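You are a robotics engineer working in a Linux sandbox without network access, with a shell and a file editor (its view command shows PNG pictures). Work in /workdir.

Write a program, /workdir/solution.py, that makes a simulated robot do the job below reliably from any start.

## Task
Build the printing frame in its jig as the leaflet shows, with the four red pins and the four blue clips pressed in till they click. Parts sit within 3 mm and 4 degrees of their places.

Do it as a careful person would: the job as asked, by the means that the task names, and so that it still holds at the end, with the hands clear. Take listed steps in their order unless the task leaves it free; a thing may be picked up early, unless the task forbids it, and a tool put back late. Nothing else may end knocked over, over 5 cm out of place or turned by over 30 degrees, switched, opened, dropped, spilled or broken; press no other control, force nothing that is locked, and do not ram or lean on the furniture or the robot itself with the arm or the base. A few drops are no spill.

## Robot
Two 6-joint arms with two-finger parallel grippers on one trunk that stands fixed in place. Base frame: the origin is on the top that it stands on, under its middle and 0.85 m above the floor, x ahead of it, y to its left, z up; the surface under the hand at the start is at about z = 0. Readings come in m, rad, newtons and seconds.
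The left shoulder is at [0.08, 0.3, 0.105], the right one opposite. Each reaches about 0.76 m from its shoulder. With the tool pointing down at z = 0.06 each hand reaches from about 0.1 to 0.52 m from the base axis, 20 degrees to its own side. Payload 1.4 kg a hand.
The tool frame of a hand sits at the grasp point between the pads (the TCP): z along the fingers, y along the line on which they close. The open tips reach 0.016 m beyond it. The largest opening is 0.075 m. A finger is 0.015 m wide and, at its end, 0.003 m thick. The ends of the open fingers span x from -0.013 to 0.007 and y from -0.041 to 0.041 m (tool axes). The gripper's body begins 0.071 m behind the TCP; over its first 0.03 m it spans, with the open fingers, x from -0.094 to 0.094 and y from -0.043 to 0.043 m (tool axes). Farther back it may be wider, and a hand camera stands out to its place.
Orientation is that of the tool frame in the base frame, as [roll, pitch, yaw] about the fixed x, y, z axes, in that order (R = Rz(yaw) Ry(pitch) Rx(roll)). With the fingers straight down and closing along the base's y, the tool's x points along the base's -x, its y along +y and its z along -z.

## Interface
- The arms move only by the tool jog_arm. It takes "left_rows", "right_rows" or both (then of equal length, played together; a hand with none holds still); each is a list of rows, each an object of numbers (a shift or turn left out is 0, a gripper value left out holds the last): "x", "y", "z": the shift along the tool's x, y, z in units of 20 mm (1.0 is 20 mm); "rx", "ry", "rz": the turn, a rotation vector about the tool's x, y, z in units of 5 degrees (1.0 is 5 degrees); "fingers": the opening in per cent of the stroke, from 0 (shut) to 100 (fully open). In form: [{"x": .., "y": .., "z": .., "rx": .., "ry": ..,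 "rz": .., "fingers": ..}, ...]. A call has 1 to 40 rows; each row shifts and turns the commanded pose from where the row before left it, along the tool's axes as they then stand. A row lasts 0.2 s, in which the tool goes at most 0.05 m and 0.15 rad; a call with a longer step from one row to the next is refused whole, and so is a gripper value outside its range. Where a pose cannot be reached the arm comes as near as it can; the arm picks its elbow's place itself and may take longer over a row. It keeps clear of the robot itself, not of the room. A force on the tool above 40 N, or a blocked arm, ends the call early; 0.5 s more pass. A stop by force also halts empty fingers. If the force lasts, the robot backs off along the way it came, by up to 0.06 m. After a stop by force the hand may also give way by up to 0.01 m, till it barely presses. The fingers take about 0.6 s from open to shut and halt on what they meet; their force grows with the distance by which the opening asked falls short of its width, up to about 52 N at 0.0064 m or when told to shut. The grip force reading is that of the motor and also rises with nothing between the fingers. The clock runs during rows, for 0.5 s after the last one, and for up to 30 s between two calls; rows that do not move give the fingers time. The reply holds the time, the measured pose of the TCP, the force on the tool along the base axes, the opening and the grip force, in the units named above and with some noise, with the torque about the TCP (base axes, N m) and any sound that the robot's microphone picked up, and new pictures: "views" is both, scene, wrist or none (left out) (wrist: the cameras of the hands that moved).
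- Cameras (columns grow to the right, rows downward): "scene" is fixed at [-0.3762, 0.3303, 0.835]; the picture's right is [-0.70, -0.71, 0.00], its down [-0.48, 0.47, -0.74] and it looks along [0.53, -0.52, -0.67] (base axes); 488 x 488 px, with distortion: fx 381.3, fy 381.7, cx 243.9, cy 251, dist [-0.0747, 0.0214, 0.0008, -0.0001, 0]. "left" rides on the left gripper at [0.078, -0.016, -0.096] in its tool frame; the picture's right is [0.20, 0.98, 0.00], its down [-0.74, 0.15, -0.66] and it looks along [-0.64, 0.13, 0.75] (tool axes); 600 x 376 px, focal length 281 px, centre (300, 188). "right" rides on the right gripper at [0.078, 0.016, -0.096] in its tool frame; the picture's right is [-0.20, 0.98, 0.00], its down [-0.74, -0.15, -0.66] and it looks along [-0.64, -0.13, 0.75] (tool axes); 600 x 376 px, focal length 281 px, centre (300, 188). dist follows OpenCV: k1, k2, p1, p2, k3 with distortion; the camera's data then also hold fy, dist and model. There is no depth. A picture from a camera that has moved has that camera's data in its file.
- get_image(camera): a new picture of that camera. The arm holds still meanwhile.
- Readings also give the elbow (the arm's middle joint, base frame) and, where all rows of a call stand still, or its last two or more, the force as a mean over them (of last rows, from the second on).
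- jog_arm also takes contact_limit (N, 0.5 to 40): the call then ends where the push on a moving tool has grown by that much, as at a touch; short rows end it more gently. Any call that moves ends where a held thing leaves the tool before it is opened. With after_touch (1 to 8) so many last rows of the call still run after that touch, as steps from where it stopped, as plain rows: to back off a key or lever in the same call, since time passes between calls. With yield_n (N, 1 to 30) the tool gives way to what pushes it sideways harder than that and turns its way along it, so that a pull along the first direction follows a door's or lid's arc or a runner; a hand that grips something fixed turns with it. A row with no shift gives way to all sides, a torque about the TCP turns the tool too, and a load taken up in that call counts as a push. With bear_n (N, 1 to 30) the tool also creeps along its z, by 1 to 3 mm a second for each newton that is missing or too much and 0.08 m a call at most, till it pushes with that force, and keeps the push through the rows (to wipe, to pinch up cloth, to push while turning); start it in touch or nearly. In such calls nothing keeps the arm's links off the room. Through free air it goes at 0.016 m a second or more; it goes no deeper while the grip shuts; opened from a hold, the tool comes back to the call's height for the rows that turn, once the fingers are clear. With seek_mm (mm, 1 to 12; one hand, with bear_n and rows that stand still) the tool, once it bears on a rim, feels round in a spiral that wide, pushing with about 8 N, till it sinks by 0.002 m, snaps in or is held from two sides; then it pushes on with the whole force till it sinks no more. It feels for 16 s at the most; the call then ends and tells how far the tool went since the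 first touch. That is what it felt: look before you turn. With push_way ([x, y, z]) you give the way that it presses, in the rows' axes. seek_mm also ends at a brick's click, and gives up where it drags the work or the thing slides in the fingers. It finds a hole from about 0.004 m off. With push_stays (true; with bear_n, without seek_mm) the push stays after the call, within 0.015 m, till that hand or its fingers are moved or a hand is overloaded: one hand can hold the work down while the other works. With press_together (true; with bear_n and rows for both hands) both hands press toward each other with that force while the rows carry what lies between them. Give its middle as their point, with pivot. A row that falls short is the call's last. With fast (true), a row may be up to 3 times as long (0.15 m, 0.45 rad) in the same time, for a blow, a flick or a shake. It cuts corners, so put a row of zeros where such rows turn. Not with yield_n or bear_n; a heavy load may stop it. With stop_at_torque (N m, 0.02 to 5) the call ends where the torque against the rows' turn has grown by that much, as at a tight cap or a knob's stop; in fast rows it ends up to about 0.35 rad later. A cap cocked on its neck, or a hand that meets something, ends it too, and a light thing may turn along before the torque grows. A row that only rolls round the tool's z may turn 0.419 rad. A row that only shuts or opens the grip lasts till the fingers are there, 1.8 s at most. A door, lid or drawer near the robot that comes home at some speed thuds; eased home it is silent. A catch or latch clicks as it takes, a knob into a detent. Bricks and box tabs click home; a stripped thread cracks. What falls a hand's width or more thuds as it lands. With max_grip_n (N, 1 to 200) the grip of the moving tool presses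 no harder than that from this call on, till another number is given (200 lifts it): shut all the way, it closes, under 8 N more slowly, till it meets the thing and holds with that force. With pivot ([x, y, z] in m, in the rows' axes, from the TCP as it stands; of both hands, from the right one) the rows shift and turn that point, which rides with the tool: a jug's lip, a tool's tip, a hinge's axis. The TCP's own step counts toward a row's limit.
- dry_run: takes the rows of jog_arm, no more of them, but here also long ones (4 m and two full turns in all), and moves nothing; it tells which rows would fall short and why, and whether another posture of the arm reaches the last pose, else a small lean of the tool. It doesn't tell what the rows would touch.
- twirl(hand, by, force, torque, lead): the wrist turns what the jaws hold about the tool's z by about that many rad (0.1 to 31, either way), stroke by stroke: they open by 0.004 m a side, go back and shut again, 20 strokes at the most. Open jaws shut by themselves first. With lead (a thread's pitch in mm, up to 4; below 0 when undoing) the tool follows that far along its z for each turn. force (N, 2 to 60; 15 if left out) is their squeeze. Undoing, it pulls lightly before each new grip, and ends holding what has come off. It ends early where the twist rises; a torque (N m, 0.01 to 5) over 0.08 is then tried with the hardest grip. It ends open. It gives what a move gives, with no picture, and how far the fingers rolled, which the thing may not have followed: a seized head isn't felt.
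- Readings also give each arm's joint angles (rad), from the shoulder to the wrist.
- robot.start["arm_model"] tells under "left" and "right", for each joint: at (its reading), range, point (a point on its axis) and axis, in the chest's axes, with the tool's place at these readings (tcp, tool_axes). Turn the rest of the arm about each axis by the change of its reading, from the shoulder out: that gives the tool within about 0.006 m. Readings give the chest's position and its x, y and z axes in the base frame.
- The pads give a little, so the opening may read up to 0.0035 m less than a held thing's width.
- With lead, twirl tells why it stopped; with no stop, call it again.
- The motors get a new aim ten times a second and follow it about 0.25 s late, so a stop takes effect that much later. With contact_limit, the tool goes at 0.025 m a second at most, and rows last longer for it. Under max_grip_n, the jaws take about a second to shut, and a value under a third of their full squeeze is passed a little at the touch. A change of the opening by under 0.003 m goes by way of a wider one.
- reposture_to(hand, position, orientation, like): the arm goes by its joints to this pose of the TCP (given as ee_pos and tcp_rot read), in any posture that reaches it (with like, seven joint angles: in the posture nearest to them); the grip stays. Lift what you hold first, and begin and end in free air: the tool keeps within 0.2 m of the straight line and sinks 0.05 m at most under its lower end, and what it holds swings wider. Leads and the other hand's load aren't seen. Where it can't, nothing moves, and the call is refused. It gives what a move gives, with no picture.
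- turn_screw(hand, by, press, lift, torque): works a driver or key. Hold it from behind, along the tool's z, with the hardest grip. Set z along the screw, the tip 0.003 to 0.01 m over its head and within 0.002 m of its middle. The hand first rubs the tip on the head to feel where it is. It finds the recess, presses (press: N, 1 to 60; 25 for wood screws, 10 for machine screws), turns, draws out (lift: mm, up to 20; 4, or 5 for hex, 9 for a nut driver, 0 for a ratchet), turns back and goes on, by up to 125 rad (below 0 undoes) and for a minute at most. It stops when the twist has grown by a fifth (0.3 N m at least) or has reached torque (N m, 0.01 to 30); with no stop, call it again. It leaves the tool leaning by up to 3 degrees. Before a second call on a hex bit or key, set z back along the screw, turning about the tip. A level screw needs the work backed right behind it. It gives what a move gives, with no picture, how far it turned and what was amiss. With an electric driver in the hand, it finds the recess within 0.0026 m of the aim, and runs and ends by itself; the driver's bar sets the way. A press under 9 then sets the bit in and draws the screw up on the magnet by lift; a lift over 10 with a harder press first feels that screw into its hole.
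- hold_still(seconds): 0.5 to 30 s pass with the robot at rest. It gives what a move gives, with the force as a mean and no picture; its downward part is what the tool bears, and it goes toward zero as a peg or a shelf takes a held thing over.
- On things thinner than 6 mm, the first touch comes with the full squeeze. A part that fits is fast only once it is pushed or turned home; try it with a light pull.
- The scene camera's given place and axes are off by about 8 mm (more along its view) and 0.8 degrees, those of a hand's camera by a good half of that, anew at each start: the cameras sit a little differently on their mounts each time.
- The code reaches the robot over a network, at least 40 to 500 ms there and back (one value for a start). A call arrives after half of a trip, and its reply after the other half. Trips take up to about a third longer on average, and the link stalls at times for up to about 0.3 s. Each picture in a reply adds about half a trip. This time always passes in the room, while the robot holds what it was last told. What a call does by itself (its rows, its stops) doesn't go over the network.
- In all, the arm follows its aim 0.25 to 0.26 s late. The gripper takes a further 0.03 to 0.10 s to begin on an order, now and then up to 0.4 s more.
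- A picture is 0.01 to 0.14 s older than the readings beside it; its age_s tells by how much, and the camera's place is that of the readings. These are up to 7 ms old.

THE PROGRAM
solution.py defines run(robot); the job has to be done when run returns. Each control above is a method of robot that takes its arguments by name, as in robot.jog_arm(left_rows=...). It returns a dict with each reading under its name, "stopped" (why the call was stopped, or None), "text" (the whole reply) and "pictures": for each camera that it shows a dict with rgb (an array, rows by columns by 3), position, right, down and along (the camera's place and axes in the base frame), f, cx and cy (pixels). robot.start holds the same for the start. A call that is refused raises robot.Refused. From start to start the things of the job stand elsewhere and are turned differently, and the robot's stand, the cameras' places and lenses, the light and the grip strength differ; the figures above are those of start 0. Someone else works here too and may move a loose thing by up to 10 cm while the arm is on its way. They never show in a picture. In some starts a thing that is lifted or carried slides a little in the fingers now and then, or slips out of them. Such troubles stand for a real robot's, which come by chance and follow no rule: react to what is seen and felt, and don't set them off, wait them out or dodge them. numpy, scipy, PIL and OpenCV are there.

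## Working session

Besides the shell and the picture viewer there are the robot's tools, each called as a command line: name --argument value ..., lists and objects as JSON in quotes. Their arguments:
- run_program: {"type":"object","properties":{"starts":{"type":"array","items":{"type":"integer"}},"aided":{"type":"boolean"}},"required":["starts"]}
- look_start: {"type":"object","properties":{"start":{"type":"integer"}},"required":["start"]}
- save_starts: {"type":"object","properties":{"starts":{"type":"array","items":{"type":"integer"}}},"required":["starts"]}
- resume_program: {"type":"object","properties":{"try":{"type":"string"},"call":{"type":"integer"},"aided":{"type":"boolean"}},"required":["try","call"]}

Start 0 reads:
t: 0.0
left_ee_pos: [0.3985, 0.292, 0.1172]
left_tcp_rot: [-3.123, -0.002, -3.133]
left_force: [-1.0, -0.6, 0.9]
left_torque: [0.0, -0.02, 0.01]
left_finger_gap: 0.075
left_finger_force: 0.0
left_joint angles: [0.012, 0.433, 0.0, 1.326, 1.382, 1.552, 0.021]
left_elbow: [0.1909, 0.2981, 0.345]
right_ee_pos: [0.1887, -0.6304, 0.1174]
right_tcp_rot: [-3.14, -0.002, 3.123]
right_force: [-0.2, -1.0, 0.2]
right_torque: [0.03, 0.03, 0.0]
right_finger_gap: 0.075
right_finger_force: 0.0
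right_joint angles: [-1.089, 0.394, 0.0, 1.382, 1.365, 1.573, -1.07]
right_elbow: [0.1161, -0.4079, 0.3489]
chest position: [-0.0001, -0.0001, 0.105]
chest axes: [[1.0, 0.0, 0.0], [0.0, 1.0, 0.0], [0.0, 0.0, 1.0]]
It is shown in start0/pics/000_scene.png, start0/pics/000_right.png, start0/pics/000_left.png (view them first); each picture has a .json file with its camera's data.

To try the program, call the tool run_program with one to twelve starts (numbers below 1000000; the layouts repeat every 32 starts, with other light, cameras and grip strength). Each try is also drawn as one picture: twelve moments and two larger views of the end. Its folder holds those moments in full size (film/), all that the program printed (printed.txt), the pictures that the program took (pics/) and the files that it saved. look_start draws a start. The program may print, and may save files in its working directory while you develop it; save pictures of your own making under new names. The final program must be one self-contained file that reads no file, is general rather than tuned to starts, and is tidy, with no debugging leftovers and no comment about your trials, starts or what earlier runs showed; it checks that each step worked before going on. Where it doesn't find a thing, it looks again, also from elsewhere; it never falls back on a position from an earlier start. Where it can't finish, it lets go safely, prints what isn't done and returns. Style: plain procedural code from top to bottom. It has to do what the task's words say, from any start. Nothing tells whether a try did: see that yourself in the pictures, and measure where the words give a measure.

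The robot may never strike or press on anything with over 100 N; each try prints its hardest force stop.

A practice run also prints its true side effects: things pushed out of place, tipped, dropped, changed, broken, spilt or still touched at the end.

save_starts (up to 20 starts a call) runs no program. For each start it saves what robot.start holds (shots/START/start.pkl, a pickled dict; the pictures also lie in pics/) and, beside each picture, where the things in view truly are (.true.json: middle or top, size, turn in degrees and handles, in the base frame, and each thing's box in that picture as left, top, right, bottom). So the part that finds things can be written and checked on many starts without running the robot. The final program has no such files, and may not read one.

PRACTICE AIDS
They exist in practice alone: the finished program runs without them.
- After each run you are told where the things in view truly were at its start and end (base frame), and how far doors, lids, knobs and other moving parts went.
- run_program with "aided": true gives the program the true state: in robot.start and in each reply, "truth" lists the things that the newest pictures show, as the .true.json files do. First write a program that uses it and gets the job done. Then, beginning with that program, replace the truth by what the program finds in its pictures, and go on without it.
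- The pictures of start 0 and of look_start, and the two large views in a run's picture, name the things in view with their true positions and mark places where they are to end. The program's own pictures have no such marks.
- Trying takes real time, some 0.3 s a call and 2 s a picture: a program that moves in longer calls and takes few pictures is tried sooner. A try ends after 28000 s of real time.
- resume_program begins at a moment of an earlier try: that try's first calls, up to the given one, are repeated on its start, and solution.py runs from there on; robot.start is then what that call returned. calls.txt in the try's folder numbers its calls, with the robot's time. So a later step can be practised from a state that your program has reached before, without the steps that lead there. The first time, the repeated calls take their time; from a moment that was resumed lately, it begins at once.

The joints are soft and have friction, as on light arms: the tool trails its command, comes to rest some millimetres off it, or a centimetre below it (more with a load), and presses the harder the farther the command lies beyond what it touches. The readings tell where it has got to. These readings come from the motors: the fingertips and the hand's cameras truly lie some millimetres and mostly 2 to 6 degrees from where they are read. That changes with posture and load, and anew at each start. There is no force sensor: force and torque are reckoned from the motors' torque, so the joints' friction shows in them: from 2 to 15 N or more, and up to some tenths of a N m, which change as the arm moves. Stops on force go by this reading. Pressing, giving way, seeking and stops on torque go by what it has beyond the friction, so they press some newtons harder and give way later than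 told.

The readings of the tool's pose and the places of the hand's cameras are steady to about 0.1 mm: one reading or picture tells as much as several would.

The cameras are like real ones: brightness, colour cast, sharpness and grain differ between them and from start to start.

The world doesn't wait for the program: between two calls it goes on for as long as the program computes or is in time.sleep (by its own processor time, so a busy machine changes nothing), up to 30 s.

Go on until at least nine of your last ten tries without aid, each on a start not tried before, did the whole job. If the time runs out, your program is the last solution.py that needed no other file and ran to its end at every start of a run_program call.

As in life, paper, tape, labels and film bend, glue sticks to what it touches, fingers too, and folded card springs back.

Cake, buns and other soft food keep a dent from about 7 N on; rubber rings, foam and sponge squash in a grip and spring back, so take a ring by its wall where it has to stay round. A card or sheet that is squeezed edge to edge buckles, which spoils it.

```bash
cd /workdir; ls -laR . | head -50; cat start0/pics/*.json; nproc; free -g; python3 -c "import cv2, numpy, scipy; print(cv2.__version__, numpy.__version__, scipy.__version__)"
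```

```text
.:
total 16
drwxr-xr-x  4 agent agent 4096 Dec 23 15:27 .
drwxr-xr-x 22 root  root  4096 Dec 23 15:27 ..
drwxr-xr-x  2 agent agent 4096 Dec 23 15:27 pics
drwxr-xr-x  3 agent agent 4096 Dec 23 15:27 start0

./pics:
total 8
drwxr-xr-x 2 agent agent 4096 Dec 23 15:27 .
drwxr-xr-x 4 agent agent 4096 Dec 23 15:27 ..

./start0:
total 12
drwxr-xr-x 3 agent agent 4096 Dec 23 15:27 .
drwxr-xr-x 4 agent agent 4096 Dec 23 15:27 ..
drwxr-xr-x 2 agent agent 4096 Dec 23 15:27 pics

./start0/pics:
total 1020
drwxr-xr-x 2 agent agent   4096 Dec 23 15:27 .
drwxr-xr-x 3 agent agent   4096 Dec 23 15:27 ..
-rw-r--r-- 1 agent agent    198 Jan  1  1970 000_left.json
-rw-r--r-- 1 agent agent 280422 Jan  1  1970 000_left.png
-rw-r--r-- 1 agent agent    200 Jan  1  1970 000_right.json
-rw-r--r-- 1 agent agent 348304 Jan  1  1970 000_right.png
-rw-r--r-- 1 agent agent    278 Jan  1  1970 000_scene.json
-rw-r--r-- 1 agent agent 387414 Jan  1  1970 000_scene.png
{"position": [0.3208, 0.2773, 0.2138], "right": [-0.2121, 0.9771, -0.0194], "down": [0.7371, 0.173, 0.6533], "along": [0.6416, 0.1242, -0.7569], "f": 280.9, "cx": 300.0, "cy": 188.0, "age_s": 0.035}{"position": [0.1105, -0.6124, 0.2124], "right": [0.2207, 0.9754, -0.0022], "down": [0.7363, -0.1652, 0.6561], "along": [0.6396, -0.1464, -0.7547], "f": 280.9, "cx": 300.0, "cy": 188.0, "age_s": 0.02}{"position": [-0.3762, 0.3303, 0.835], "right": [-0.7048, -0.7094, 0.0], "down": [-0.4769, 0.4738, -0.7403], "along": [0.5252, -0.5218, -0.6722], "f": 381.3, "cx": 243.9, "cy": 251.0, "fy": 381.7, "dist": [-0.0747, 0.0214, 0.0008, -0.0001, 0], "model": "radial", "age_s": 0.103}2
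               total        used        free      shared  buff/cache   available
Mem:               3           0           3           0           0           3
Swap:              0           0           0
4.12.0 2.3.5 1.16.1
```

View /workdir/start0/pics/000_scene.png

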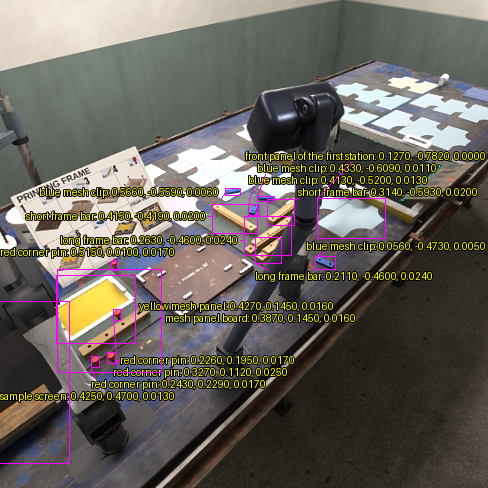

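View /workdir/start0/pics/000_right.png

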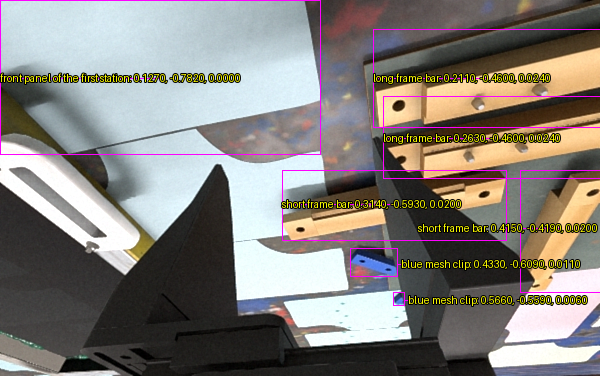

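View /workdir/start0/pics/000_left.png

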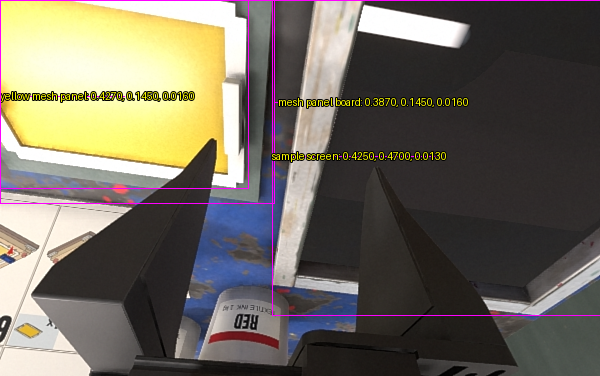

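save_starts --starts '[0,1,2,3,4,5,6,7,8,9,10,11,12,13,14,15,16,17,18,19]'

```text
shots/0: start.pkl, pics/000_scene.true.json, pics/000_right.true.json, pics/000_left.true.json
shots/1: start.pkl, pics/000_scene.true.json, pics/000_right.true.json, pics/000_left.true.json
shots/2: start.pkl, pics/000_scene.true.json, pics/000_right.true.json, pics/000_left.true.json
shots/3: start.pkl, pics/000_scene.true.json, pics/000_right.true.json, pics/000_left.true.json
shots/4: start.pkl, pics/000_scene.true.json, pics/000_right.true.json, pics/000_left.true.json
shots/5: start.pkl, pics/000_scene.true.json, pics/000_right.true.json, pics/000_left.true.json
shots/6: start.pkl, pics/000_scene.true.json, pics/000_right.true.json, pics/000_left.true.json
shots/7: start.pkl, pics/000_scene.true.json, pics/000_right.true.json, pics/000_left.true.json
shots/8: start.pkl, pics/000_scene.true.json, pics/000_right.true.json, pics/000_left.true.json
shots/9: start.pkl, pics/000_scene.true.json, pics/000_right.true.json, pics/000_left.true.json
shots/10: start.pkl, pics/000_scene.true.json, pics/000_right.true.json, pics/000_left.true.json
shots/11: start.pkl, pics/000_scene.true.json, pics/000_right.true.json, pics/000_left.true.json
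shots/12: start.pkl, pics/000_scene.true.json, pics/000_right.true.json, pics/000_left.true.json
shots/13: start.pkl, pics/000_scene.true.json, pics/000_right.true.json, pics/000_left.true.json
shots/14: start.pkl, pics/000_scene.true.json, pics/000_right.true.json, pics/000_left.true.json
shots/15: start.pkl, pics/000_scene.true.json, pics/000_right.true.json, pics/000_left.true.json
shots/16: start.pkl, pics/000_scene.true.json, pics/000_right.true.json, pics/000_left.true.json
shots/17: start.pkl, pics/000_scene.true.json, pics/000_right.true.json, pics/000_left.true.json
shots/18: start.pkl, pics/000_scene.true.json, pics/000_right.true.json, pics/000_left.true.json
shots/19: start.pkl, pics/000_scene.true.json, pics/000_right.true.json, pics/000_left.true.json
```

look_start --start 1

```text
t: 0.0
left_ee_pos: [0.3987, 0.2925, 0.12]
left_tcp_rot: [-3.122, 0.0, -3.136]
left_force: [0.4, -0.5, -0.1]
left_torque: [-0.02, -0.02, -0.04]
left_finger_gap: 0.0751
left_finger_force: 0.1
left_joint angles: [0.01, 0.435, 0.0, 1.314, 1.393, 1.552, 0.017]
left_elbow: [0.1912, 0.2989, 0.3437]
right_ee_pos: [0.1872, -0.6265, 0.1163]
right_tcp_rot: [3.128, -0.012, 3.122]
right_force: [-0.4, -0.1, -0.3]
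right_torque: [0.0, 0.02, 0.02]
right_finger_gap: 0.0751
right_finger_force: 0.0
right_joint angles: [-1.087, 0.394, 0.0, 1.388, 1.379, 1.574, -1.068]
right_elbow: [0.117, -0.408, 0.3489]
chest position: [0.0002, -0.0, 0.1051]
chest axes: [[1.0, 0.0, 0.0], [0.0, 1.0, 0.0], [0.0, 0.0, 1.0]]
pictures: runs/002_start1/pics/000_scene.png, runs/002_start1/pics/000_right.png, runs/002_start1/pics/000_left.png
```

```bash
cd /workdir; ls shots/0 shots/0/pics; cat shots/0/pics/000_scene.true.json; echo; cat shots/0/pics/000_left.true.json; python3 -c "
import pickle
s=pickle.load(open('shots/0/start.pkl','rb'))
for k,v in s.items():
    if k!='pictures': print(k, ':', v)
for k,v in s['pictures'].items():
    print(k,{a:(b if a!='rgb' else b.shape) for a,b in v.items()})
"
```

```text
shots/0:
pics
start.pkl

shots/0/pics:
000_left.json
000_left.png
000_left.true.json
000_right.json
000_right.png
000_right.true.json
000_scene.json
000_scene.png
000_scene.true.json
{"time_s": 0.0, "things": [{"name": "long frame bar", "centre": [0.211, -0.46, 0.024], "size": [0.26, 0.03, 0.032], "yaw": -90.0, "tilt": 0, "foot_top_z": [0.008, 0.04], "box": [255, 237, 281, 263]}, {"name": "short frame bar", "centre": [0.314, -0.593, 0.02], "size": [0.2, 0.03, 0.024], "yaw": 93.0, "tilt": 0, "foot_top_z": [0.008, 0.032], "box": [267, 199, 294, 225]}, {"name": "long frame bar", "centre": [0.263, -0.46, 0.024], "size": [0.26, 0.03, 0.032], "yaw": 90.0, "tilt": 0, "foot_top_z": [0.008, 0.04], "box": [244, 216, 291, 255]}, {"name": "short frame bar", "centre": [0.415, -0.419, 0.02], "size": [0.2, 0.03, 0.024], "yaw": 0.0, "tilt": 0, "foot_top_z": [0.008, 0.032], "box": [212, 204, 257, 233]}, {"name": "yellow mesh panel", "centre": [0.427, 0.145, 0.016], "size": [0.21, 0.15, 0.015], "yaw": -90.0, "tilt":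 0, "foot_top_z": [0.008, 0.023], "box": [56, 275, 135, 343]}, {"name": "red corner pin", "centre": [0.515, 0.01, 0.017], "size": [0.018, 0.018, 0.033], "yaw": -23.0, "tilt": 0, "foot_top_z": [0.0, 0.033], "box": [111, 261, 117, 270]}, {"name": "blue mesh clip", "centre": [0.056, -0.473, 0.005], "size": [0.06, 0.022, 0.01], "yaw": 9.0, "tilt": 0, "foot_top_z": [0.0, 0.01], "box": [315, 256, 335, 269]}, {"name": "red corner pin", "centre": [0.226, 0.195, 0.017], "size": [0.018, 0.018, 0.033], "yaw": 17.0, "tilt": 0, "foot_top_z": [0.0, 0.033], "box": [107, 352, 116, 363]}, {"name": "blue mesh clip", "centre": [0.566, -0.559, 0.006], "size": [0.06, 0.022, 0.01], "yaw": 61.0, "tilt": 0, "foot_top_z": [0.001, 0.011], "box": [225, 188, 240, 195]}, {"name": "red corner pin", "centre": [0.327, 0.112, 0.025], "size": [0.018, 0.018, 0.033], "yaw": 28.0, "tilt": 0, "foot_top_z": [0.008, 0.041], "box": [113, 309, 121, 320]}, {"name": "blue mesh clip", "centre": [0.413, -0.52, 0.013], "size": [0.06, 0.022, 0.01], "yaw": -63.0, "tilt": 0, "foot_top_z": [0.008, 0.018], "box": [248, 204, 259, 215]}, {"name": "red corner pin", "centre": [0.243, 0.229, 0.017], "size": [0.018, 0.018, 0.033], "yaw": -179.0, "tilt": 0, "foot_top_z": [0.0, 0.033], "box": [91, 356, 99, 367]}, {"name": "blue mesh clip", "centre": [0.433, -0.609, 0.011], "size": [0.06, 0.022, 0.01], "yaw": -122.0, "tilt": 10, "foot_top_z": [0.0, 0.021], "box": [257, 196, 274, 201]}, {"name": "mesh panel board", "centre": [0.387, 0.145, 0.016], "size": [0.24, 0.27, 0.032], "yaw": -90.0, "tilt": 0, "foot_top_z": [0.0, 0.032], "box": [58, 269, 161, 372]}, {"name": "front panel of the first station", "centre": [0.127, -0.782, 0.0], "corners": [[0.202, -0.63, 0.0], [0.088, -0.624, 0.0], [0.084, -0.925, 0.0], [0.19, -0.949, 0.0]], "top_z":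 0.0, "own_corners": [[0.088, -0.624, 0.0], [0.084, -0.925, 0.0], [0.19, -0.949, 0.0], [0.202, -0.63, 0.0]], "lies_open": 1.0, "box": [317, 198, 385, 238]}, {"name": "sample screen", "centre": [0.425, 0.47, 0.013], "size": [0.36, 0.44, 0.025], "yaw": -90.0, "tilt": 0, "foot_top_z": [0.0, 0.027], "box": [-15, 301, 69, 463]}]}
{"time_s": 0.0, "things": [{"name": "long frame bar", "centre": [0.211, -0.46, 0.024], "size": [0.26, 0.03, 0.032], "yaw": -90.0, "tilt": 0, "foot_top_z": [0.008, 0.04]}, {"name": "short frame bar", "centre": [0.314, -0.593, 0.02], "size": [0.2, 0.03, 0.024], "yaw": 93.0, "tilt": 0, "foot_top_z": [0.008, 0.032]}, {"name": "long frame bar", "centre": [0.263, -0.46, 0.024], "size": [0.26, 0.03, 0.032], "yaw": 90.0, "tilt": 0, "foot_top_z": [0.008, 0.04]}, {"name": "short frame bar", "centre": [0.415, -0.419, 0.02], "size": [0.2, 0.03, 0.024], "yaw": 0.0, "tilt": 0, "foot_top_z": [0.008, 0.032]}, {"name": "yellow mesh panel", "centre": [0.427, 0.145, 0.016], "size": [0.21, 0.15, 0.015], "yaw": -90.0, "tilt": 0, "foot_top_z": [0.008, 0.023], "box": [0, 0, 248, 188]}, {"name": "red corner pin", "centre": [0.515, 0.01, 0.017], "size": [0.018, 0.018, 0.033], "yaw": -23.0, "tilt": 0, "foot_top_z": [0.0, 0.033]}, {"name": "blue mesh clip", "centre": [0.056, -0.473, 0.005], "size": [0.06, 0.022, 0.01], "yaw": 9.0, "tilt": 0, "foot_top_z": [0.0, 0.01]}, {"name": "red corner pin", "centre": [0.226, 0.195, 0.017], "size": [0.018, 0.018, 0.033], "yaw": 17.0, "tilt": 0, "foot_top_z": [0.0, 0.033]}, {"name": "blue mesh clip", "centre": [0.566, -0.559, 0.006], "size": [0.06, 0.022, 0.01], "yaw": 61.0, "tilt": 0, "foot_top_z": [0.001, 0.011]}, {"name": "red corner pin", "centre": [0.327, 0.112, 0.025], "size": [0.018, 0.018, 0.033], "yaw": 28.0, "tilt": 0, "foot_top_z":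 [0.008, 0.041]}, {"name": "blue mesh clip", "centre": [0.413, -0.52, 0.013], "size": [0.06, 0.022, 0.01], "yaw": -63.0, "tilt": 0, "foot_top_z": [0.008, 0.018]}, {"name": "red corner pin", "centre": [0.243, 0.229, 0.017], "size": [0.018, 0.018, 0.033], "yaw": -179.0, "tilt": 0, "foot_top_z": [0.0, 0.033]}, {"name": "blue mesh clip", "centre": [0.433, -0.609, 0.011], "size": [0.06, 0.022, 0.01], "yaw": -122.0, "tilt": 10, "foot_top_z": [0.0, 0.021]}, {"name": "mesh panel board", "centre": [0.387, 0.145, 0.016], "size": [0.24, 0.27, 0.032], "yaw": -90.0, "tilt": 0, "foot_top_z": [0.0, 0.032], "box": [0, 0, 274, 203]}, {"name": "front panel of the first station", "centre": [0.127, -0.782, 0.0], "corners": [[0.202, -0.63, 0.0], [0.088, -0.624, 0.0], [0.084, -0.925, 0.0], [0.19, -0.949, 0.0]], "top_z": 0.0, "own_corners": [[0.088, -0.624, 0.0], [0.084, -0.925, 0.0], [0.19, -0.949, 0.0], [0.202, -0.63, 0.0]], "lies_open": 1.0}, {"name": "sample screen", "centre": [0.425, 0.47, 0.013], "size": [0.36, 0.44, 0.025], "yaw": -90.0, "tilt": 0, "foot_top_z": [0.0, 0.027], "box": [272, 0, 600, 315]}]}stopped : None
text : t: 0.0
left_ee_pos: [0.3985, 0.292, 0.1172]
left_tcp_rot: [-3.123, -0.002, -3.133]
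left_force: [-1.0, -0.6, 0.9]
left_torque: [0.0, -0.02, 0.01]
left_finger_gap: 0.075
left_finger_force: 0.0
left_joint angles: [0.012, 0.433, 0.0, 1.326, 1.382, 1.552, 0.021]
left_elbow: [0.1909, 0.2981, 0.345]
right_ee_pos: [0.1887, -0.6304, 0.1174]
right_tcp_rot: [-3.14, -0.002, 3.123]
right_force: [-0.2, -1.0, 0.2]
right_torque: [0.03, 0.03, 0.0]
right_finger_gap: 0.075
right_finger_force: 0.0
right_joint angles: [-1.089, 0.394, 0.0, 1.382, 1.365, 1.573, -1.07]
right_elbow: [0.1161, -0.4079, 0.3489]
chest position: [-0.0001, -0.0001, 0.105]
chest axes: [[1.0, 0.0, 0.0], [0.0, 1.0, 0.0], [0.0, 0.0, 1.0]]
t : 0.0
left_ee_pos : [0.3985, 0.292, 0.1172]
left_tcp_rot : [-3.123, -0.002, -3.133]
left_force : [-1.0, -0.6, 0.9]
left_torque : [0.0, -0.02, 0.01]
left_finger_gap : 0.075
left_finger_force : 0.0
left_joint angles : [0.012, 0.433, 0.0, 1.326, 1.382, 1.552, 0.021]
left_elbow : [0.1909, 0.2981, 0.345]
right_ee_pos : [0.1887, -0.6304, 0.1174]
right_tcp_rot : [-3.14, -0.002, 3.123]
right_force : [-0.2, -1.0, 0.2]
right_torque : [0.03, 0.03, 0.0]
right_finger_gap : 0.075
right_finger_force : 0.0
right_joint angles : [-1.089, 0.394, 0.0, 1.382, 1.365, 1.573, -1.07]
right_elbow : [0.1161, -0.4079, 0.3489]
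chest position : [-0.0001, -0.0001, 0.105]
chest axes : [[1.0, 0.0, 0.0], [0.0, 1.0, 0.0], [0.0, 0.0, 1.0]]
arm_model : {'left': {'at': [0.01169, 0.43354, 0.0, 1.3268, 1.38213, 1.55195, 0.02059], 'range': [[-2.58309, 3.01942], [-1.53589, 2.05949], [0.0, 0.0], [0.03491, 3.05433], [-1.53589, 1.53589], [0.03491, 3.10669], [-2.05949, 2.05949]], 'point': [[0.06, 0.3, -0.0409], [0.08, 0.2997, 0.0], [0.08, 0.2997, 0.0], [0.1909, 0.2985, 0.2396], [0.4428, 0.2955, 0.2524], [0.4822, 0.2951, 0.1783], [0.4427, 0.2949, 0.1431]], 'axis': [[0.0, 0.0, -1.0], [0.0116, 0.9999, 0.0], [0.0, 0.0, 0.0], [0.0116, 0.9999, 0.0], [0.0116, 0.9999, 0.0], [0.9999, -0.0116, -0.0009], [0.0011, 0.0188, 0.9998]], 'slides': [False, False, False, False, False, False, False], 'tcp': [0.3986, 0.292, 0.0122], 'tool_axes': [[-1.0, -0.009, 0.0013], [-0.009, 0.9998, -0.0188], [-0.0011, -0.0188, -0.9998]]}, 'right': {'at': [-1.08926, 0.39392, 0.0, 1.38282, 1.36485, 1.57307, -1.07006], 'range': [[-2.58309, 3.01942], [-1.53589, 2.05949], [0.0, 0.0], [0.03491, 3.05433], [-1.53589, 1.53589], [0.03491, 3.10669], [-2.05949, 2.05949]], 'point': [[0.06, -0.3, -0.0409], [0.0693, -0.3177, 0.0], [0.0693, -0.3177, 0.0], [0.1162, -0.4075, 0.2438], [0.233, -0.6309, 0.2524], [0.2513, -0.6659, 0.1784], [0.2329, -0.631, 0.1431]], 'axis': [[0.0, 0.0, 1.0], [0.8862, 0.4632, 0.0], [0.0, 0.0, 0.0], [0.8862, 0.4632, 0.0], [0.8862, 0.4632, 0.0], [-0.4632, 0.8862, 0.0], [-0.002, -0.001, -1.0]], 'slides': [False, False, False, False, False, False, False], 'tcp': [0.1886, -0.6303, 0.0122], 'tool_axes': [[-0.9998, 0.019, 0.002], [0.019, 0.9998, -0.0011], [-0.002, -0.001, -1.0]]}}
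scene {'position': array([-0.3762,  0.3303,  0.835 ]), 'right': array([-0.7048, -0.7094,  0.    ]), 'down': array([-0.4769,  0.4738, -0.7403]), 'along': array([ 0.5252, -0.5218, -0.6722]), 'f': 381.3, 'cx': 243.9, 'cy': 251.0, 'fy': 381.7, 'dist': array([-0.0747,  0.0214,  0.0008, -0.0001,  0.    ]), 'model': 'radial', 'age_s': 0.103, 'rgb': (488, 488, 3)}
right {'position': array([ 0.1105, -0.6124,  0.2124]), 'right': array([ 0.2207,  0.9754, -0.0022]), 'down': array([ 0.7363, -0.1652,  0.6561]), 'along': array([ 0.6396, -0.1464, -0.7547]), 'f': 280.9, 'cx': 300.0, 'cy': 188.0, 'age_s': 0.02, 'rgb': (376, 600, 3)}
left {'position': array([0.3208, 0.2773, 0.2138]), 'right': array([-0.2121,  0.9771, -0.0194]), 'down': array([0.7371, 0.173 , 0.6533]), 'along': array([ 0.6416,  0.1242, -0.7569]), 'f': 280.9, 'cx': 300.0, 'cy': 188.0, 'age_s': 0.035, 'rgb': (376, 600, 3)}
```

```bash
cd /workdir; mkdir -p v; python3 -c "
import cv2, numpy as np
ims=[cv2.imread(f'shots/{i}/pics/000_scene.png') for i in range(20)]
cv2.imwrite('v/a.png', cv2.resize(ims[0][130:420,0:360],None,fx=4,fy=4,interpolation=cv2.INTER_CUBIC))
rows=[np.hstack([im[100:440,0:400] for im in ims[r*4:r*4+4]]) for r in range(5)]
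cv2.imwrite('v/b.png', np.vstack(rows))
"
```

```text
(no output)
```

View /workdir/v/a.png

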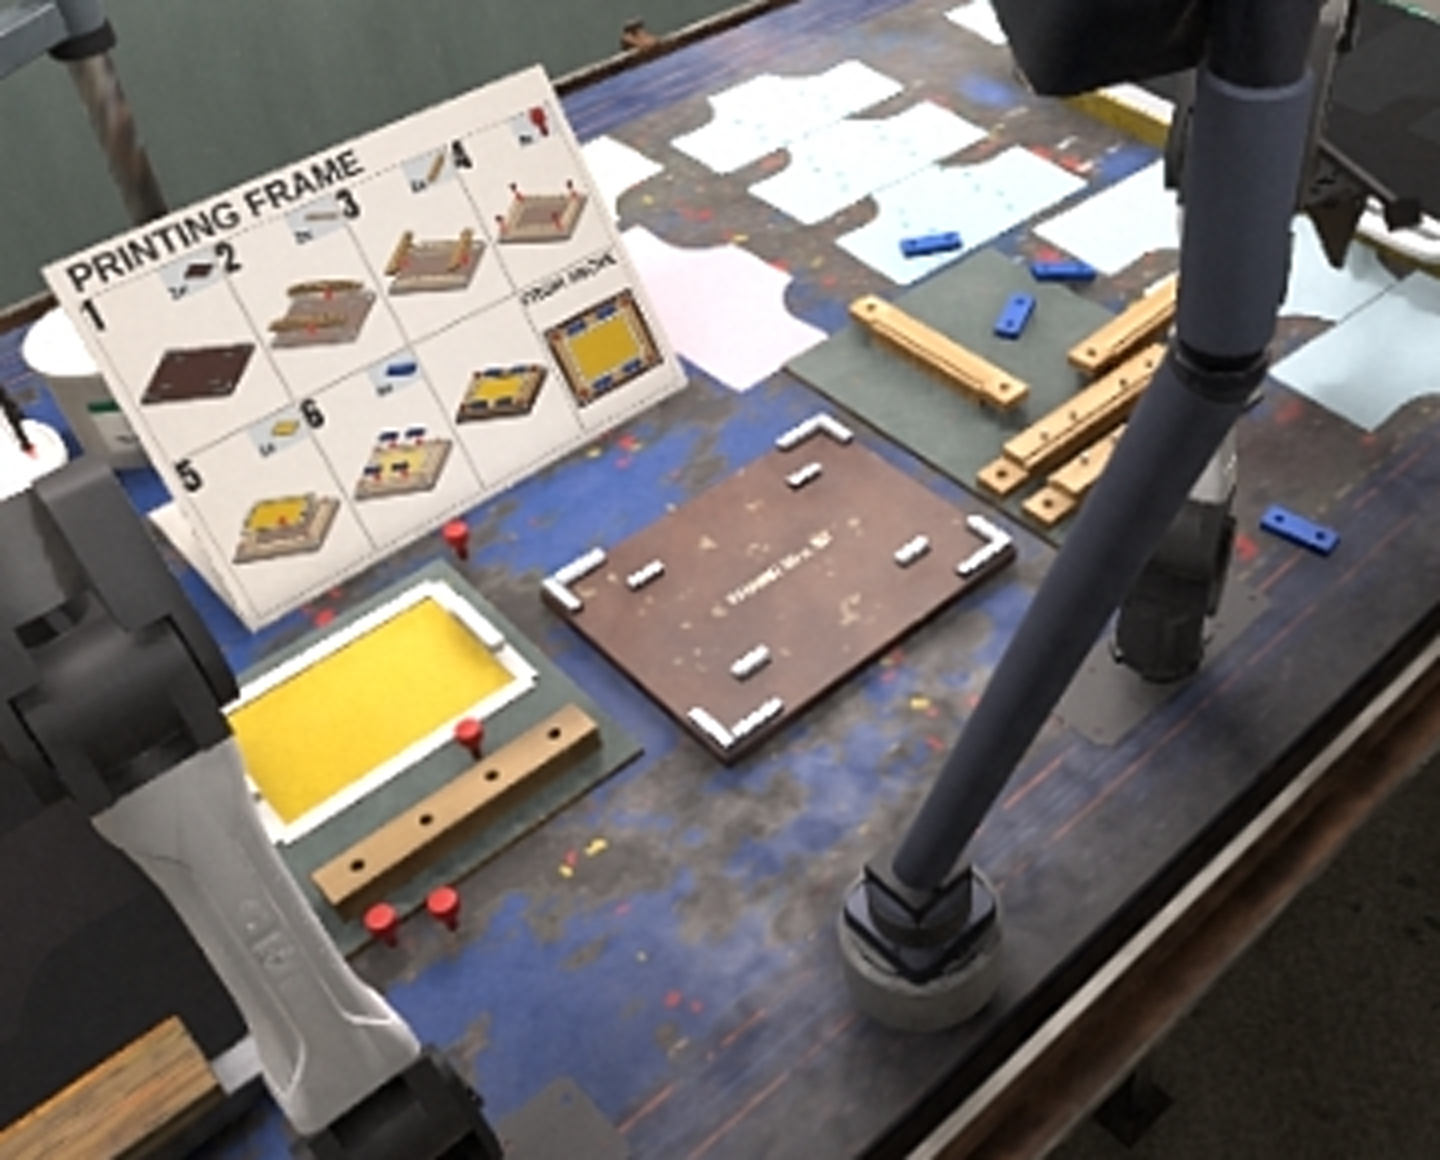

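View /workdir/v/b.png

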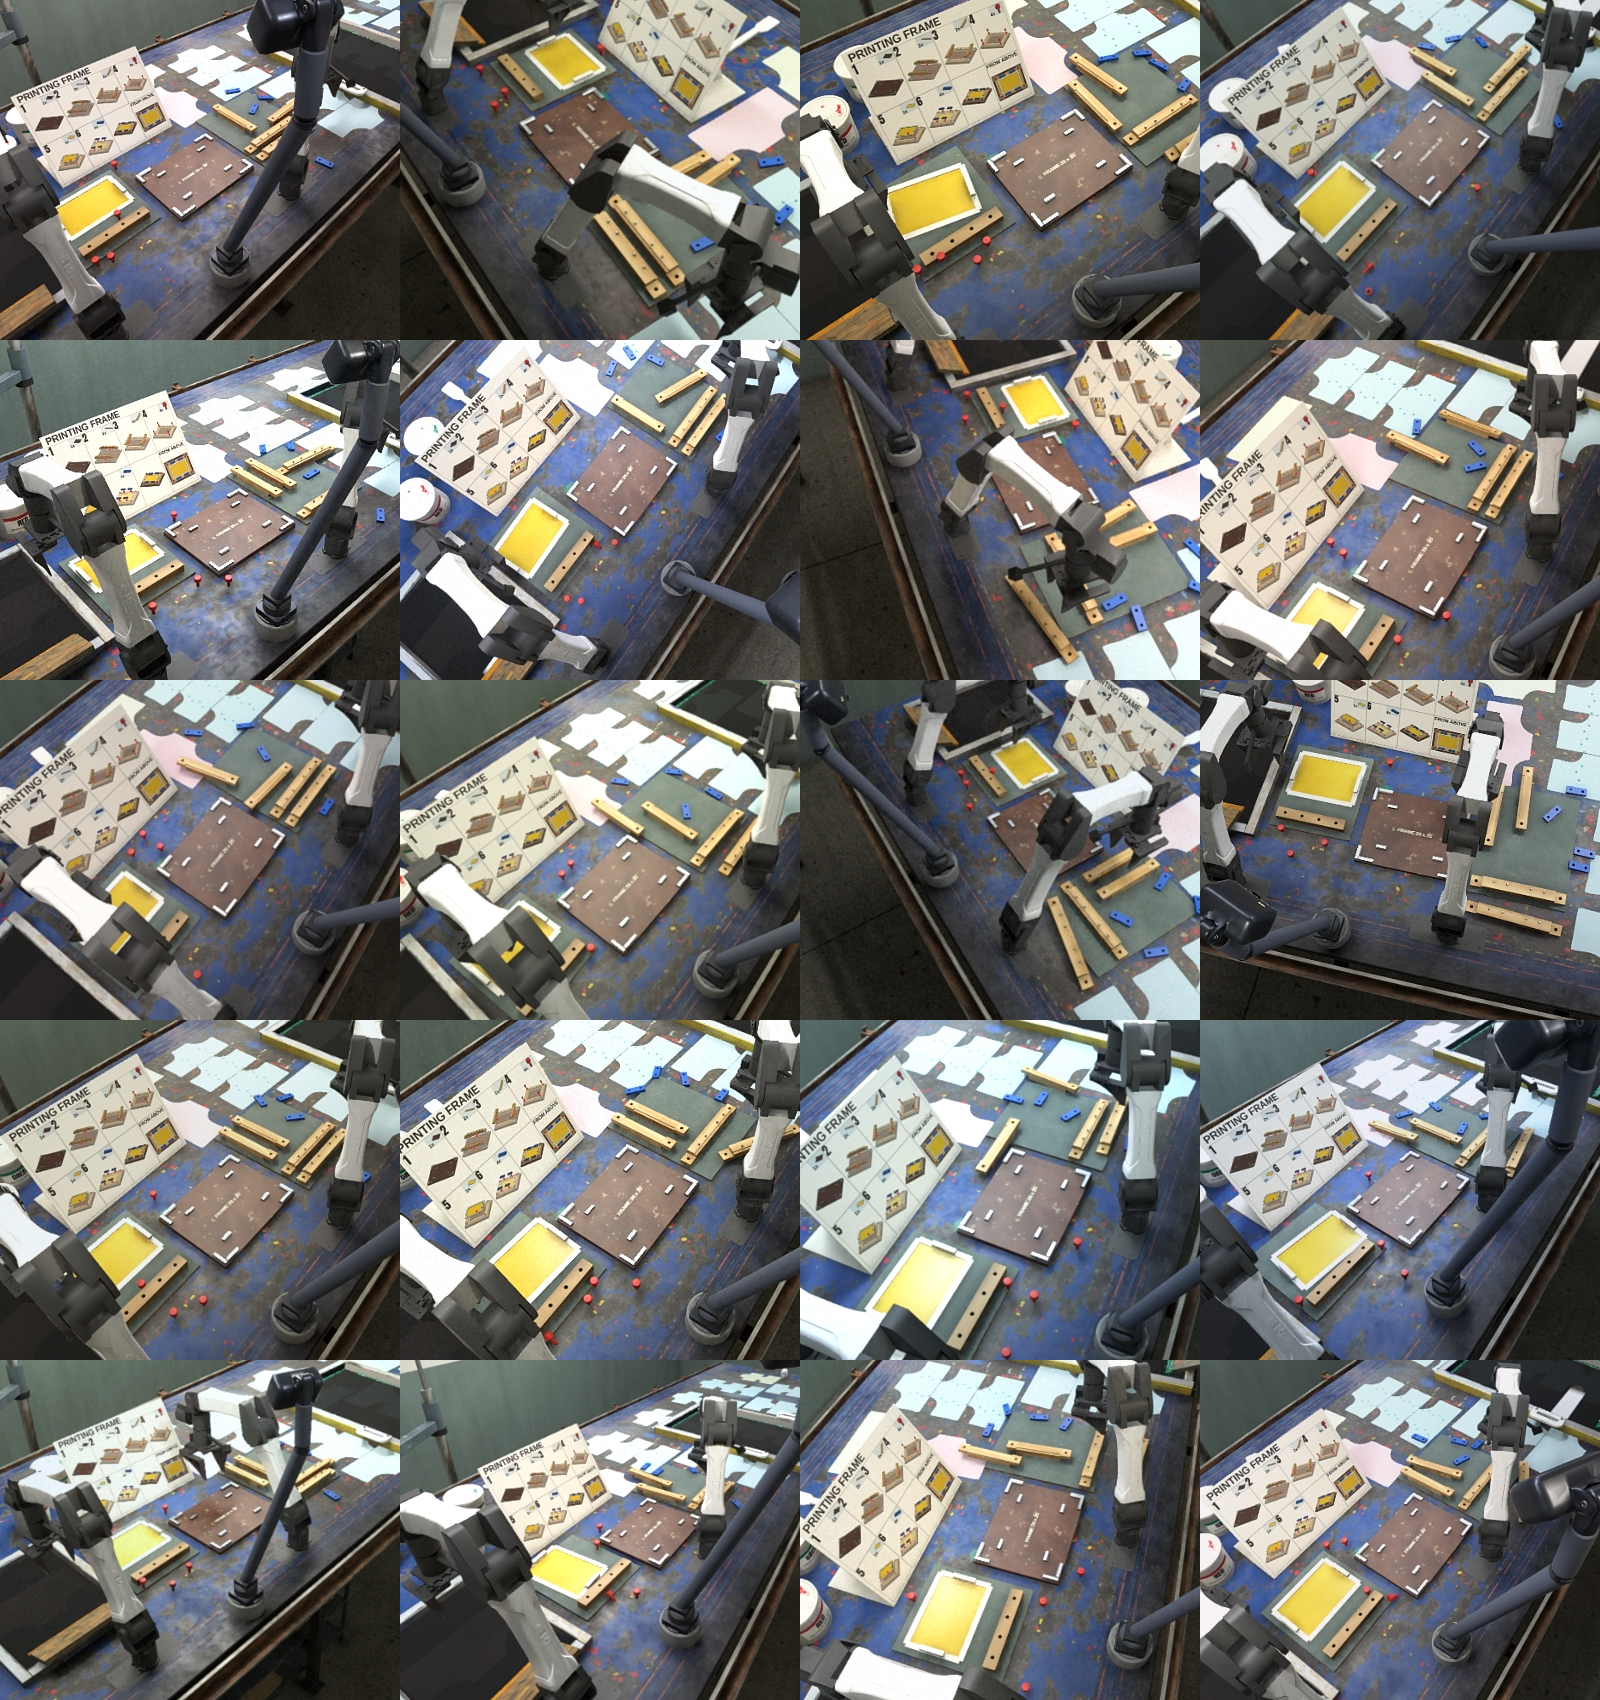

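save_starts --starts '[20,21,22,23,24,25,26,27,28,29,30,31]'

```text
shots/20: start.pkl, pics/000_scene.true.json, pics/000_right.true.json, pics/000_left.true.json
shots/21: start.pkl, pics/000_scene.true.json, pics/000_right.true.json, pics/000_left.true.json
shots/22: start.pkl, pics/000_scene.true.json, pics/000_right.true.json, pics/000_left.true.json
shots/23: start.pkl, pics/000_scene.true.json, pics/000_right.true.json, pics/000_left.true.json
shots/24: start.pkl, pics/000_scene.true.json, pics/000_right.true.json, pics/000_left.true.json
shots/25: start.pkl, pics/000_scene.true.json, pics/000_right.true.json, pics/000_left.true.json
shots/26: start.pkl, pics/000_scene.true.json, pics/000_right.true.json, pics/000_left.true.json
shots/27: start.pkl, pics/000_scene.true.json, pics/000_right.true.json, pics/000_left.true.json
shots/28: start.pkl, pics/000_scene.true.json, pics/000_right.true.json, pics/000_left.true.json
shots/29: start.pkl, pics/000_scene.true.json, pics/000_right.true.json, pics/000_left.true.json
shots/30: start.pkl, pics/000_scene.true.json, pics/000_right.true.json, pics/000_left.true.json
shots/31: start.pkl, pics/000_scene.true.json, pics/000_right.true.json, pics/000_left.true.json
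```

```bash
cd /workdir; cat > lay.py <<'E'
import json,pickle,numpy as np,collections
import cv2
D=collections.defaultdict(list)
for i in range(32):
    t=json.load(open(f'shots/{i}/pics/000_scene.true.json'))['things']
    for x in t: D[x['name']].append((i,x))
for k,v in D.items():
    c=np.array([x['centre'] for i,x in v])
    print(k,len(v),c.min(0),c.max(0), set(tuple(x.get('size',[])) for i,x in v))
for k in ['red corner pin','blue mesh clip','long frame bar','short frame bar','yellow mesh panel']:
    print(k)
    print([ (i,x['centre'],x['yaw'],x['tilt'],x['foot_top_z']) for i,x in D[k] if x['tilt']>2])
print([(i,x['centre'],x['yaw']) for i,x in D['yellow mesh panel']])
print(set(k for n in D for i,x in D[n] for k in x))
E
python3 lay.py
```

```text
long frame bar 64 [ 0.079 -0.624  0.016] [ 0.576 -0.36   0.024] {(0.26, 0.03, 0.032)}
short frame bar 64 [ 0.314 -0.715  0.012] [ 0.536 -0.169  0.02 ] {(0.2, 0.03, 0.024)}
yellow mesh panel 32 [ 0.343 -0.031  0.016] [0.431 0.246 0.016] {(0.21, 0.15, 0.015)}
red corner pin 127 [ 0.109 -0.238  0.009] [0.531 0.345 0.026] {(0.018, 0.018, 0.033)}
blue mesh clip 123 [ 0.056 -0.754  0.005] [ 0.661 -0.354  0.013] {(0.06, 0.022, 0.01)}
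mesh panel board 25 [0.337 0.045 0.016] [0.391 0.246 0.016] {(0.24, 0.27, 0.032)}
front panel of the first station 14 [ 0.127 -0.782  0.   ] [ 0.127 -0.682  0.   ] {()}
sample screen 25 [0.375 0.32  0.013] [0.425 0.47  0.013] {(0.36, 0.44, 0.025)}
middle panel of the first station 5 [ 0.29  -0.797  0.   ] [ 0.29  -0.697  0.   ] {()}
back panel of the first station 2 [ 0.446 -0.701  0.   ] [ 0.446 -0.701  0.   ] {()}
small squeegee 8 [0.187 0.32  0.034] [0.237 0.37  0.034] {(0.24, 0.11, 0.019)}
frame bar board 17 [ 0.282 -0.617  0.004] [ 0.351 -0.36   0.004] {(0.27, 0.34, 0.008)}
frame jig 5 [ 0.312 -0.25   0.013] [ 0.312 -0.05   0.013] {(0.29, 0.23, 0.025)}
printing frame leaflet 1 [ 0.659 -0.139  0.133] [ 0.659 -0.139  0.133] {(0.42, 0.193, 0.265)}
red corner pin
[(3, [0.219, 0.219, 0.009], 178.0, 91, [-0.004, 0.022]), (3, [0.178, 0.258, 0.017], -31.0, 180, [0.0, 0.033]), (5, [0.249, 0.06, 0.012], 161.0, 53, [-0.006, 0.03]), (10, [0.307, 0.245, 0.026], -18.0, 4, [0.009, 0.043]), (12, [0.311, 0.153, 0.025], -98.0, 3, [0.008, 0.042]), (13, [0.245, 0.219, 0.012], 165.0, 53, [-0.006, 0.03]), (17, [0.2, 0.008, 0.012], 55.0, 53, [-0.008, 0.032]), (19, [0.203, -0.023, 0.014], 146.0, 64, [-0.005, 0.032]), (20, [0.484, -0.039, 0.011], 91.0, 97, [-0.002, 0.023])]
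blue mesh clip
[(0, [0.433, -0.609, 0.011], -122.0, 10, [0.0, 0.021]), (1, [0.532, -0.498, 0.009], 11.0, 7, [0.001, 0.018]), (2, [0.481, -0.6, 0.012], 74.0, 13, [0.0, 0.024]), (2, [0.416, -0.608, 0.01], -159.0, 14, [0.0, 0.02]), (2, [0.314, -0.607, 0.011], 109.0, 11, [0.0, 0.022]), (2, [0.525, -0.502, 0.012], -120.0, 17, [0.0, 0.024]), (3, [0.457, -0.606, 0.011], 154.0, 14, [0.0, 0.021]), (4, [0.496, -0.609, 0.01], 138.0, 11, [0.0, 0.021]), (4, [0.55, -0.527, 0.009], 139.0, 7, [0.001, 0.018]), (6, [0.356, -0.717, 0.01], -99.0, 9, [0.0, 0.019]), (6, [0.531, -0.712, 0.01], 132.0, 9, [0.001, 0.02]), (8, [0.536, -0.48, 0.011], -143.0, 9, [0.001, 0.021]), (10, [0.525, -0.483, 0.012], 52.0, 14, [0.001, 0.024]), (11, [0.315, -0.615, 0.01], -89.0, 9, [0.0, 0.02]), (12, [0.458, -0.626, 0.01], -107.0, 7, [0.001, 0.018]), (13, [0.312, -0.621, 0.01], -86.0, 7, [0.001, 0.019]), (13, [0.531, -0.598, 0.011], -65.0, 13, [0.001, 0.021]), (13, [0.54, -0.493, 0.01], 46.0, 10, [0.0, 0.02]), (15, [0.269, -0.658, 0.011], -126.0, 11, [0.0, 0.021]), (17, [0.341, -0.754, 0.011], 130.0, 12, [0.0, 0.023]), (18, [0.544, -0.692, 0.009], -61.0, 10, [0.0, 0.018]), (19, [0.327, -0.666, 0.01], 91.0, 9, [0.0, 0.019]), (21, [0.497, -0.613, 0.01], -47.0, 10, [0.0, 0.02]), (23, [0.407, -0.7, 0.011], -6.0, 27, [0.0, 0.022]), (23, [0.332, -0.71, 0.01], -87.0, 10, [0.0, 0.021]), (26, [0.516, -0.699, 0.012], -59.0, 13, [0.0, 0.024]), (27, [0.372, -0.72, 0.01], -130.0, 8, [0.001, 0.019]), (27, [0.525, -0.657, 0.012], 14.0, 12, [0.001, 0.024]), (28, [0.414, -0.597, 0.013], -24.0, 20, [0.0, 0.025]), (29, [0.3, -0.652, 0.012], -115.0, 12, [0.0, 0.023]), (29, [0.483, -0.642, 0.01], 111.0, 14, [0.0, 0.02]), (30, [0.322, -0.611, 0.01], 57.0, 10, [0.0, 0.021])]
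long frame bar
[(2, [0.16, -0.514, 0.02], 88.0, 17, [0.0, 0.04]), (6, [0.151, -0.619, 0.02], 100.0, 15, [0.0, 0.04]), (10, [0.175, -0.379, 0.023], -104.0, 9, [0.0, 0.046]), (13, [0.131, -0.514, 0.021], 60.0, 4, [0.0, 0.042]), (19, [0.084, -0.559, 0.021], -63.0, 4, [0.0, 0.042]), (21, [0.142, -0.527, 0.021], 58.0, 4, [0.0, 0.043]), (30, [0.162, -0.521, 0.023], -116.0, 5, [0.001, 0.044])]
short frame bar
[(3, [0.525, -0.412, 0.02], 178.0, 6, [-0.003, 0.043]), (7, [0.41, -0.608, 0.017], -1.0, 21, [0.0, 0.033]), (14, [0.461, -0.391, 0.017], -91.0, 4, [-0.002, 0.037]), (14, [0.451, -0.715, 0.017], 168.0, 10, [-0.001, 0.035]), (15, [0.487, -0.392, 0.019], 1.0, 5, [-0.002, 0.039]), (22, [0.438, -0.506, 0.017], -180.0, 21, [0.0, 0.033])]
yellow mesh panel
[]
[(0, [0.427, 0.145, 0.016], -90.0), (1, [0.427, 0.245, 0.016], -90.0), (2, [0.416, 0.156, 0.016], 77.0), (3, [0.427, 0.145, 0.016], -90.0), (4, [0.427, 0.145, 0.016], -90.0), (5, [0.43, 0.16, 0.016], 93.0), (6, [0.427, 0.045, 0.016], -90.0), (7, [0.427, 0.145, 0.016], -90.0), (8, [0.427, 0.245, 0.016], -90.0), (9, [0.429, 0.246, 0.016], -87.0), (10, [0.427, 0.245, 0.016], -90.0), (11, [0.427, 0.145, 0.016], -90.0), (12, [0.427, 0.145, 0.016], -90.0), (13, [0.405, 0.119, 0.016], -93.0), (14, [0.427, 0.045, 0.016], -90.0), (15, [0.343, 0.074, 0.016], -95.0), (16, [0.427, 0.045, 0.016], -90.0), (17, [0.373, 0.001, 0.016], 4.0), (18, [0.427, 0.045, 0.016], -90.0), (19, [0.377, 0.095, 0.016], -90.0), (20, [0.348, -0.031, 0.016], -87.0), (21, [0.427, 0.145, 0.016], -90.0), (22, [0.431, 0.246, 0.016], -90.0), (23, [0.427, 0.045, 0.016], -90.0), (24, [0.427, 0.245, 0.016], -90.0), (25, [0.427, 0.145, 0.016], -90.0), (26, [0.427, 0.045, 0.016], -90.0), (27, [0.413, 0.054, 0.016], 105.0), (28, [0.427, 0.145, 0.016], -90.0), (29, [0.399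, 0.092, 0.016], -93.0), (30, [0.427, 0.145, 0.016], -90.0), (31, [0.427, 0.245, 0.016], -90.0)]
{'foot_top_z', 'size', 'top_z', 'tilt', 'centre', 'corners', 'name', 'lies_open', 'own_corners', 'box', 'yaw'}
```

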